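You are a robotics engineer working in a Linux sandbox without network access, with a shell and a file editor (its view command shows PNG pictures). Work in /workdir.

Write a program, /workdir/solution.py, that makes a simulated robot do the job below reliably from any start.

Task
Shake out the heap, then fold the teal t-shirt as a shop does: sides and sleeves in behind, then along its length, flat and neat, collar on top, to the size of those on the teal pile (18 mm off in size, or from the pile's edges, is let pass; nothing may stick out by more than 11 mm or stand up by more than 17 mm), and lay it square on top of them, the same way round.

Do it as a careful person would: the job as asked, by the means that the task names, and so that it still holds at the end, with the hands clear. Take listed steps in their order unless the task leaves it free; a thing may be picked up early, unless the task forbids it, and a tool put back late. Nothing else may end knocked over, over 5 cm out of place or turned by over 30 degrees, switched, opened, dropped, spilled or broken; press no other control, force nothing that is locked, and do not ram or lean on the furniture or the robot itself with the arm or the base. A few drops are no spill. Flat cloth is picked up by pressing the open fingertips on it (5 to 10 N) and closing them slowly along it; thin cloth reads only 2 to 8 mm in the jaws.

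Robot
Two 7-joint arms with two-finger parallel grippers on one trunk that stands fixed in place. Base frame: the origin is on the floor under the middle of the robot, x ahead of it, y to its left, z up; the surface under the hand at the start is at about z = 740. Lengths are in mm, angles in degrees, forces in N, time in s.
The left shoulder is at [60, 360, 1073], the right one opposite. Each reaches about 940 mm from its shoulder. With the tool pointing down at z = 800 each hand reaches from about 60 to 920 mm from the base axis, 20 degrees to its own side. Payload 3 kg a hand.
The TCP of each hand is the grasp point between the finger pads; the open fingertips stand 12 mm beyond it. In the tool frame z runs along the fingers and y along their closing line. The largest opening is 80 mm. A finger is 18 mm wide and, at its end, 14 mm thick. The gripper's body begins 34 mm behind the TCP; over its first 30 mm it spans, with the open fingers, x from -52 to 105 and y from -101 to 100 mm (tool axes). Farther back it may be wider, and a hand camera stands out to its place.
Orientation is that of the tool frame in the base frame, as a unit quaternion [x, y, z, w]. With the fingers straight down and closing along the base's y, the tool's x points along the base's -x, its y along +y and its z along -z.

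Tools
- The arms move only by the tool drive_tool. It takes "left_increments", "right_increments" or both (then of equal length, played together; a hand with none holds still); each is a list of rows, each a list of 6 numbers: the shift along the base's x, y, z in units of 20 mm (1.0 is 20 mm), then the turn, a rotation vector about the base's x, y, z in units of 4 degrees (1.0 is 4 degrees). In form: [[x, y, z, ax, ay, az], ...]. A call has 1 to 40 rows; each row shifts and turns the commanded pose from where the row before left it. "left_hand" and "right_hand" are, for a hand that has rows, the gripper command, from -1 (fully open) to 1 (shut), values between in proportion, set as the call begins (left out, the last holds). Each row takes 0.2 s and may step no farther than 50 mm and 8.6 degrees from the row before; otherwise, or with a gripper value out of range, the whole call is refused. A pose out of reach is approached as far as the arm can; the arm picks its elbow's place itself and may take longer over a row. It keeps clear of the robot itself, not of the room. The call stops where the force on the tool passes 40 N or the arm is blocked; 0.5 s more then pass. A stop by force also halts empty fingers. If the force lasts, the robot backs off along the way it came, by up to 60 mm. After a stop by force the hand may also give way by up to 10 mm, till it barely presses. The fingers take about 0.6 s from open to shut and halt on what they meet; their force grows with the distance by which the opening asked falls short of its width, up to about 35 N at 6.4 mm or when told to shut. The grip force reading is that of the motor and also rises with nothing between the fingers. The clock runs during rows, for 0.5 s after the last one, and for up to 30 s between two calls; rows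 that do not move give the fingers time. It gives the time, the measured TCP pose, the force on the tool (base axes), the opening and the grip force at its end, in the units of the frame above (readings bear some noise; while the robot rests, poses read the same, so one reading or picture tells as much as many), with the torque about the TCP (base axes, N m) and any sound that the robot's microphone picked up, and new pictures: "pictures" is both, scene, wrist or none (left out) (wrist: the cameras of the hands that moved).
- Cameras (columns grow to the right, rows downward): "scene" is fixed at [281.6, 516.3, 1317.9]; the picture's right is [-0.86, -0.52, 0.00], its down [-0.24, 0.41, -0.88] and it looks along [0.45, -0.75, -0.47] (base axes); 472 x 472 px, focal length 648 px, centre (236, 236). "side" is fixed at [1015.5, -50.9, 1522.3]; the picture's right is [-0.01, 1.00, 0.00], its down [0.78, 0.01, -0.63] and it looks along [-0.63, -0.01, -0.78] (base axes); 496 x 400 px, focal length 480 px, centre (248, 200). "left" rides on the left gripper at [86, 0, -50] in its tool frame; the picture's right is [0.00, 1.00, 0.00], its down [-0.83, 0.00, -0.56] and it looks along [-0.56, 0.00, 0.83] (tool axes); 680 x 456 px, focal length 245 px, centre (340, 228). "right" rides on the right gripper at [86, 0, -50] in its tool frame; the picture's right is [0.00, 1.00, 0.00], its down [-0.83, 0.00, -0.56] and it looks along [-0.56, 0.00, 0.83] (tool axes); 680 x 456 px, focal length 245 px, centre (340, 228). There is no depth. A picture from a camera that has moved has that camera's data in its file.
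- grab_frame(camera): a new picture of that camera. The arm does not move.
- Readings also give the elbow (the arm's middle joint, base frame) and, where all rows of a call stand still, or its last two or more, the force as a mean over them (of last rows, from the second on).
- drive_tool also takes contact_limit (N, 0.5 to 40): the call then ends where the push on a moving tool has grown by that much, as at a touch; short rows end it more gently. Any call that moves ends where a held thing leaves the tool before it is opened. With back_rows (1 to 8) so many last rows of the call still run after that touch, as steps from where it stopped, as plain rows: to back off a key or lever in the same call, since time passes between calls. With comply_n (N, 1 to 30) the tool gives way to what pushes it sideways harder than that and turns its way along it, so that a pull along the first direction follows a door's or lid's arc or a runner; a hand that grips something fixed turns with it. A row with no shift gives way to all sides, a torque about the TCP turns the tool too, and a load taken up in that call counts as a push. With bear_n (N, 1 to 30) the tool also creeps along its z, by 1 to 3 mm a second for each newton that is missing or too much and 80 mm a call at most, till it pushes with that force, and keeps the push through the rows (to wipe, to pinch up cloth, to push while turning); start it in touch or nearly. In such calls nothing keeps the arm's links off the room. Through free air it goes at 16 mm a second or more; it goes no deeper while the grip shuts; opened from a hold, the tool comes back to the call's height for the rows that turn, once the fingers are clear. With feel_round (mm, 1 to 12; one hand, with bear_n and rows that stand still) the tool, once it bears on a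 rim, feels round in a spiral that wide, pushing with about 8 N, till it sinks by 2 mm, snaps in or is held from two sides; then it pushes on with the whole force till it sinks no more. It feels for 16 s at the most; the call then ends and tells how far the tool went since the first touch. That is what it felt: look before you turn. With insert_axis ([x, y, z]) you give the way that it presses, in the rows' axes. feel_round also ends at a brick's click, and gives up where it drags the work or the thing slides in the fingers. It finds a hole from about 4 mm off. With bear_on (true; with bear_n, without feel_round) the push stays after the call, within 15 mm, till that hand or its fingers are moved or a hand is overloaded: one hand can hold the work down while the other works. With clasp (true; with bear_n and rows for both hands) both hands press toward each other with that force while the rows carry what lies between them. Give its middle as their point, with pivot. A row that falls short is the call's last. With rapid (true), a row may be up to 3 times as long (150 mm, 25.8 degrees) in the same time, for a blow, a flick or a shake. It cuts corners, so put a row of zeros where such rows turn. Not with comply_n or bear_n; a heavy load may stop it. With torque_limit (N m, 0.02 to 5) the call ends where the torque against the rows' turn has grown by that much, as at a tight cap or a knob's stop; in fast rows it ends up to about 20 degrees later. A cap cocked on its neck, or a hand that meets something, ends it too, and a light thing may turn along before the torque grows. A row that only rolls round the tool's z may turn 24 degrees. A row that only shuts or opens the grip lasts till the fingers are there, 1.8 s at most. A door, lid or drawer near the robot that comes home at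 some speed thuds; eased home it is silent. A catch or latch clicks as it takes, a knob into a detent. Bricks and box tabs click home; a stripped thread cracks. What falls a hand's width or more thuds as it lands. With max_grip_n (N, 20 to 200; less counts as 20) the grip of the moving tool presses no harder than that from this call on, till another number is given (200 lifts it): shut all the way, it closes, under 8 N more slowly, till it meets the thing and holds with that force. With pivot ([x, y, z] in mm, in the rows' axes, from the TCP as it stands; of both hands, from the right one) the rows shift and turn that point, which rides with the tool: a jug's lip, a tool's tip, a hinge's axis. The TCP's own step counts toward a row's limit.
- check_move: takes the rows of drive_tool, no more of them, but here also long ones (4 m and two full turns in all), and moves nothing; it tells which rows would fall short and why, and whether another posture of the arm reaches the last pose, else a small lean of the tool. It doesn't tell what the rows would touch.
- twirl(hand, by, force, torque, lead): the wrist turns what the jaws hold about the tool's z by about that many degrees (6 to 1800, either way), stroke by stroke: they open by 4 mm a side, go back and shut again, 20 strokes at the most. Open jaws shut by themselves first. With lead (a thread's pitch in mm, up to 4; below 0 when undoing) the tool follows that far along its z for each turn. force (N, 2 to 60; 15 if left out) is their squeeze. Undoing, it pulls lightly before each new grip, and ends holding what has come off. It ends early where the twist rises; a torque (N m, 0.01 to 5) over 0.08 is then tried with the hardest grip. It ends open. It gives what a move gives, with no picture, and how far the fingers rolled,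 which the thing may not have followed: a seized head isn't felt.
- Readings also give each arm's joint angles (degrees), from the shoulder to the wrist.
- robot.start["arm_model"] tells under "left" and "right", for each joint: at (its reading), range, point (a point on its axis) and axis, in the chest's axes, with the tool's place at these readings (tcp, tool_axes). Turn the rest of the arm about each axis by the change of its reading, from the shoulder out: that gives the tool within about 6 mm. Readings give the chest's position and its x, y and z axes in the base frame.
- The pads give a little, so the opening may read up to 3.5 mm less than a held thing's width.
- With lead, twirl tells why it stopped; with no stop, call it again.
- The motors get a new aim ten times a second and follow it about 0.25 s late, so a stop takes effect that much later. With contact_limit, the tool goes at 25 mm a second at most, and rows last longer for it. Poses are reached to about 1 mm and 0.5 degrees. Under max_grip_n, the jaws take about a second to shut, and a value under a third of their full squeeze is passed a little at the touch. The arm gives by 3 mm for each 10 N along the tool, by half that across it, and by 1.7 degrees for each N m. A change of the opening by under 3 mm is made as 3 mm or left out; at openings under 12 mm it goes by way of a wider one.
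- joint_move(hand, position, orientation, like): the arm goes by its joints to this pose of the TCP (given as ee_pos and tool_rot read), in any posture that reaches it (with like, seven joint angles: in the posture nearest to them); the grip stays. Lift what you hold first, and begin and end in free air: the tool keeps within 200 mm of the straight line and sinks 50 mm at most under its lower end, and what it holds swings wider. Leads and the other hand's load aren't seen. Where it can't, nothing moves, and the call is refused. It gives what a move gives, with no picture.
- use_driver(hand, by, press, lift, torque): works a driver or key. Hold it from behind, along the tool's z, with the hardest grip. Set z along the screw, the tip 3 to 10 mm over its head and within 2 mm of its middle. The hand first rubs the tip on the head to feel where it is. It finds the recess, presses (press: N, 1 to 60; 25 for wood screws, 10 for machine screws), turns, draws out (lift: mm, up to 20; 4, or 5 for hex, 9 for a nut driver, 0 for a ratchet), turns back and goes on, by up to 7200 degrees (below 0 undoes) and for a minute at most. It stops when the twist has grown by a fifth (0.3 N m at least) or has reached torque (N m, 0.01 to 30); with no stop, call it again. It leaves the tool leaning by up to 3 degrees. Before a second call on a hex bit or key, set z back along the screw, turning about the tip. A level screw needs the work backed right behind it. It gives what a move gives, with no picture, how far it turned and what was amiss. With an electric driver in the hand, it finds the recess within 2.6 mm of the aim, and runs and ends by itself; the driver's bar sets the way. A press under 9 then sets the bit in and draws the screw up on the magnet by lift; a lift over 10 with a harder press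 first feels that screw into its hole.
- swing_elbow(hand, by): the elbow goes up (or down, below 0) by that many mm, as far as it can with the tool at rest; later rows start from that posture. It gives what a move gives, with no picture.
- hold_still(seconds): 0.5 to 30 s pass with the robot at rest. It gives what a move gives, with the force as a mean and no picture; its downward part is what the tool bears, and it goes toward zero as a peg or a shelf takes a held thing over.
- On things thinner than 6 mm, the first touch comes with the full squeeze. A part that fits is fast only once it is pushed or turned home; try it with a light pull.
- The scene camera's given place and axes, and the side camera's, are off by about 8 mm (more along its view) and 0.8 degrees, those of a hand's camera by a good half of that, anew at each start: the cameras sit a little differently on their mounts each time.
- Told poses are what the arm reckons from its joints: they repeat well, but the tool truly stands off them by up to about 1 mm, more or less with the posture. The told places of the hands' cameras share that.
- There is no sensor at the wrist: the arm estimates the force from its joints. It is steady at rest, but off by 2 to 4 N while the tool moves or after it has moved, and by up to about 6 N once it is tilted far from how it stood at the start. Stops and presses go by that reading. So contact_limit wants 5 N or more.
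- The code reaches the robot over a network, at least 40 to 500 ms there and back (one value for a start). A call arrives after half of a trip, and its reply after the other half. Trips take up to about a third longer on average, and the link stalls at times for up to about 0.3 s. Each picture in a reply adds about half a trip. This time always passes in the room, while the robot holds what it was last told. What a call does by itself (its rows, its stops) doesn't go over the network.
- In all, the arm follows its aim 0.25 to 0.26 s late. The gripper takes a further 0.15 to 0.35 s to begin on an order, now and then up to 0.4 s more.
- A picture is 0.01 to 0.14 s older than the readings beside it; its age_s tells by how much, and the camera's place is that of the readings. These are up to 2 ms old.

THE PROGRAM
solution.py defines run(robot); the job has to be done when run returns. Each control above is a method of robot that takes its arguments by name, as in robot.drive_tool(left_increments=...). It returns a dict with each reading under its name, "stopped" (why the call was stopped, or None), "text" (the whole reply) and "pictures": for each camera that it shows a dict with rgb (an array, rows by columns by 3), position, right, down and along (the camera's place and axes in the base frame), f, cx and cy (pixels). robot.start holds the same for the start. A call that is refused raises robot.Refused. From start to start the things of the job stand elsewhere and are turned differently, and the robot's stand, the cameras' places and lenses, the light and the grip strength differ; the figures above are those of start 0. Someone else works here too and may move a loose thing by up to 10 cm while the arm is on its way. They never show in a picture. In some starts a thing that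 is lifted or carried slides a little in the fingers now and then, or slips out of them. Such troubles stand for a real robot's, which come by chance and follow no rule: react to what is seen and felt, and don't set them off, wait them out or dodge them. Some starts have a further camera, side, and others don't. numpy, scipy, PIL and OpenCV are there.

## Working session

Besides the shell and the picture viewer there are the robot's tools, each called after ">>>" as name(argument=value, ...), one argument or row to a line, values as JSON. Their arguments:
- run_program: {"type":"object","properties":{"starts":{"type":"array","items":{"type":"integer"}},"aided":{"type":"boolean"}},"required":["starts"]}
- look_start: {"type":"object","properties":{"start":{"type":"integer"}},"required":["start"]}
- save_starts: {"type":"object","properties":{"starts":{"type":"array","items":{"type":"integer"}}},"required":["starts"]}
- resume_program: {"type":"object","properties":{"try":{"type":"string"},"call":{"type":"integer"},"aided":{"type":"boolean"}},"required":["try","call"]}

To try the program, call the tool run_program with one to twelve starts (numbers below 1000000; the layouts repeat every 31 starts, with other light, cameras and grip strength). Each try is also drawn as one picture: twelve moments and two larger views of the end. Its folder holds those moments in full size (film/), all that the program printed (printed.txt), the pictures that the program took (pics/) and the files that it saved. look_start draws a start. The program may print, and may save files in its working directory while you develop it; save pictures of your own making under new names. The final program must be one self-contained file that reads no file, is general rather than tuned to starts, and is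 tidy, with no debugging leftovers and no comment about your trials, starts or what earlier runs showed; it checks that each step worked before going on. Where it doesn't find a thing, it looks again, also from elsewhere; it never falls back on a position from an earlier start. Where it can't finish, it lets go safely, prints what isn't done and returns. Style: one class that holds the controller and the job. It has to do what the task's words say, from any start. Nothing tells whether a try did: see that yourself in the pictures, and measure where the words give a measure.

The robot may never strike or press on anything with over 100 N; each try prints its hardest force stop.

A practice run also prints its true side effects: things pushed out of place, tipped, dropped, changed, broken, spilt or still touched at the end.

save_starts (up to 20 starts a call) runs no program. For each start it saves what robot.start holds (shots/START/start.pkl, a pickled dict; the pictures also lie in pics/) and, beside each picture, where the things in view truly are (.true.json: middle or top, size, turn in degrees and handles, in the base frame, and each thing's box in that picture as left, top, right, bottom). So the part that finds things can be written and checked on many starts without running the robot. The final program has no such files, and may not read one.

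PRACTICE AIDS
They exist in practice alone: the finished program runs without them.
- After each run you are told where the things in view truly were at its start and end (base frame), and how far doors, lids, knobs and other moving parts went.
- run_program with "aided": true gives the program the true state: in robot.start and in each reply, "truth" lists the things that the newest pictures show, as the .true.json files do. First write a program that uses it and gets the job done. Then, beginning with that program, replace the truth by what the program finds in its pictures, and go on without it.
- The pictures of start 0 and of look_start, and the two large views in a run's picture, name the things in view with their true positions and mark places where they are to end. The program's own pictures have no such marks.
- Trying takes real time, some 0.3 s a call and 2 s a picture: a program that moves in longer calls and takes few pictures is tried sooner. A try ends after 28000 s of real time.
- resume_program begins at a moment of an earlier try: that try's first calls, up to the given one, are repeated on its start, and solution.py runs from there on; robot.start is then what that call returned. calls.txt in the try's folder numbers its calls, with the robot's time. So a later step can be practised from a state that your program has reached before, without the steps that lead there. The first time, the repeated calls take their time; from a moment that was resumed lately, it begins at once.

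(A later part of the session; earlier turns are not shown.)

```bash
cd /workdir; cp dev/main_057.py solution.py; cmp solution.py runs/057_start345/solution.py && echo "restored: identical to the file of run 057"; wc -l solution.py; tail -3 solution.py
```

```text
restored: identical to the file of run 057
1074 solution.py

def run(robot):
    ShirtFolder(robot).run()
```

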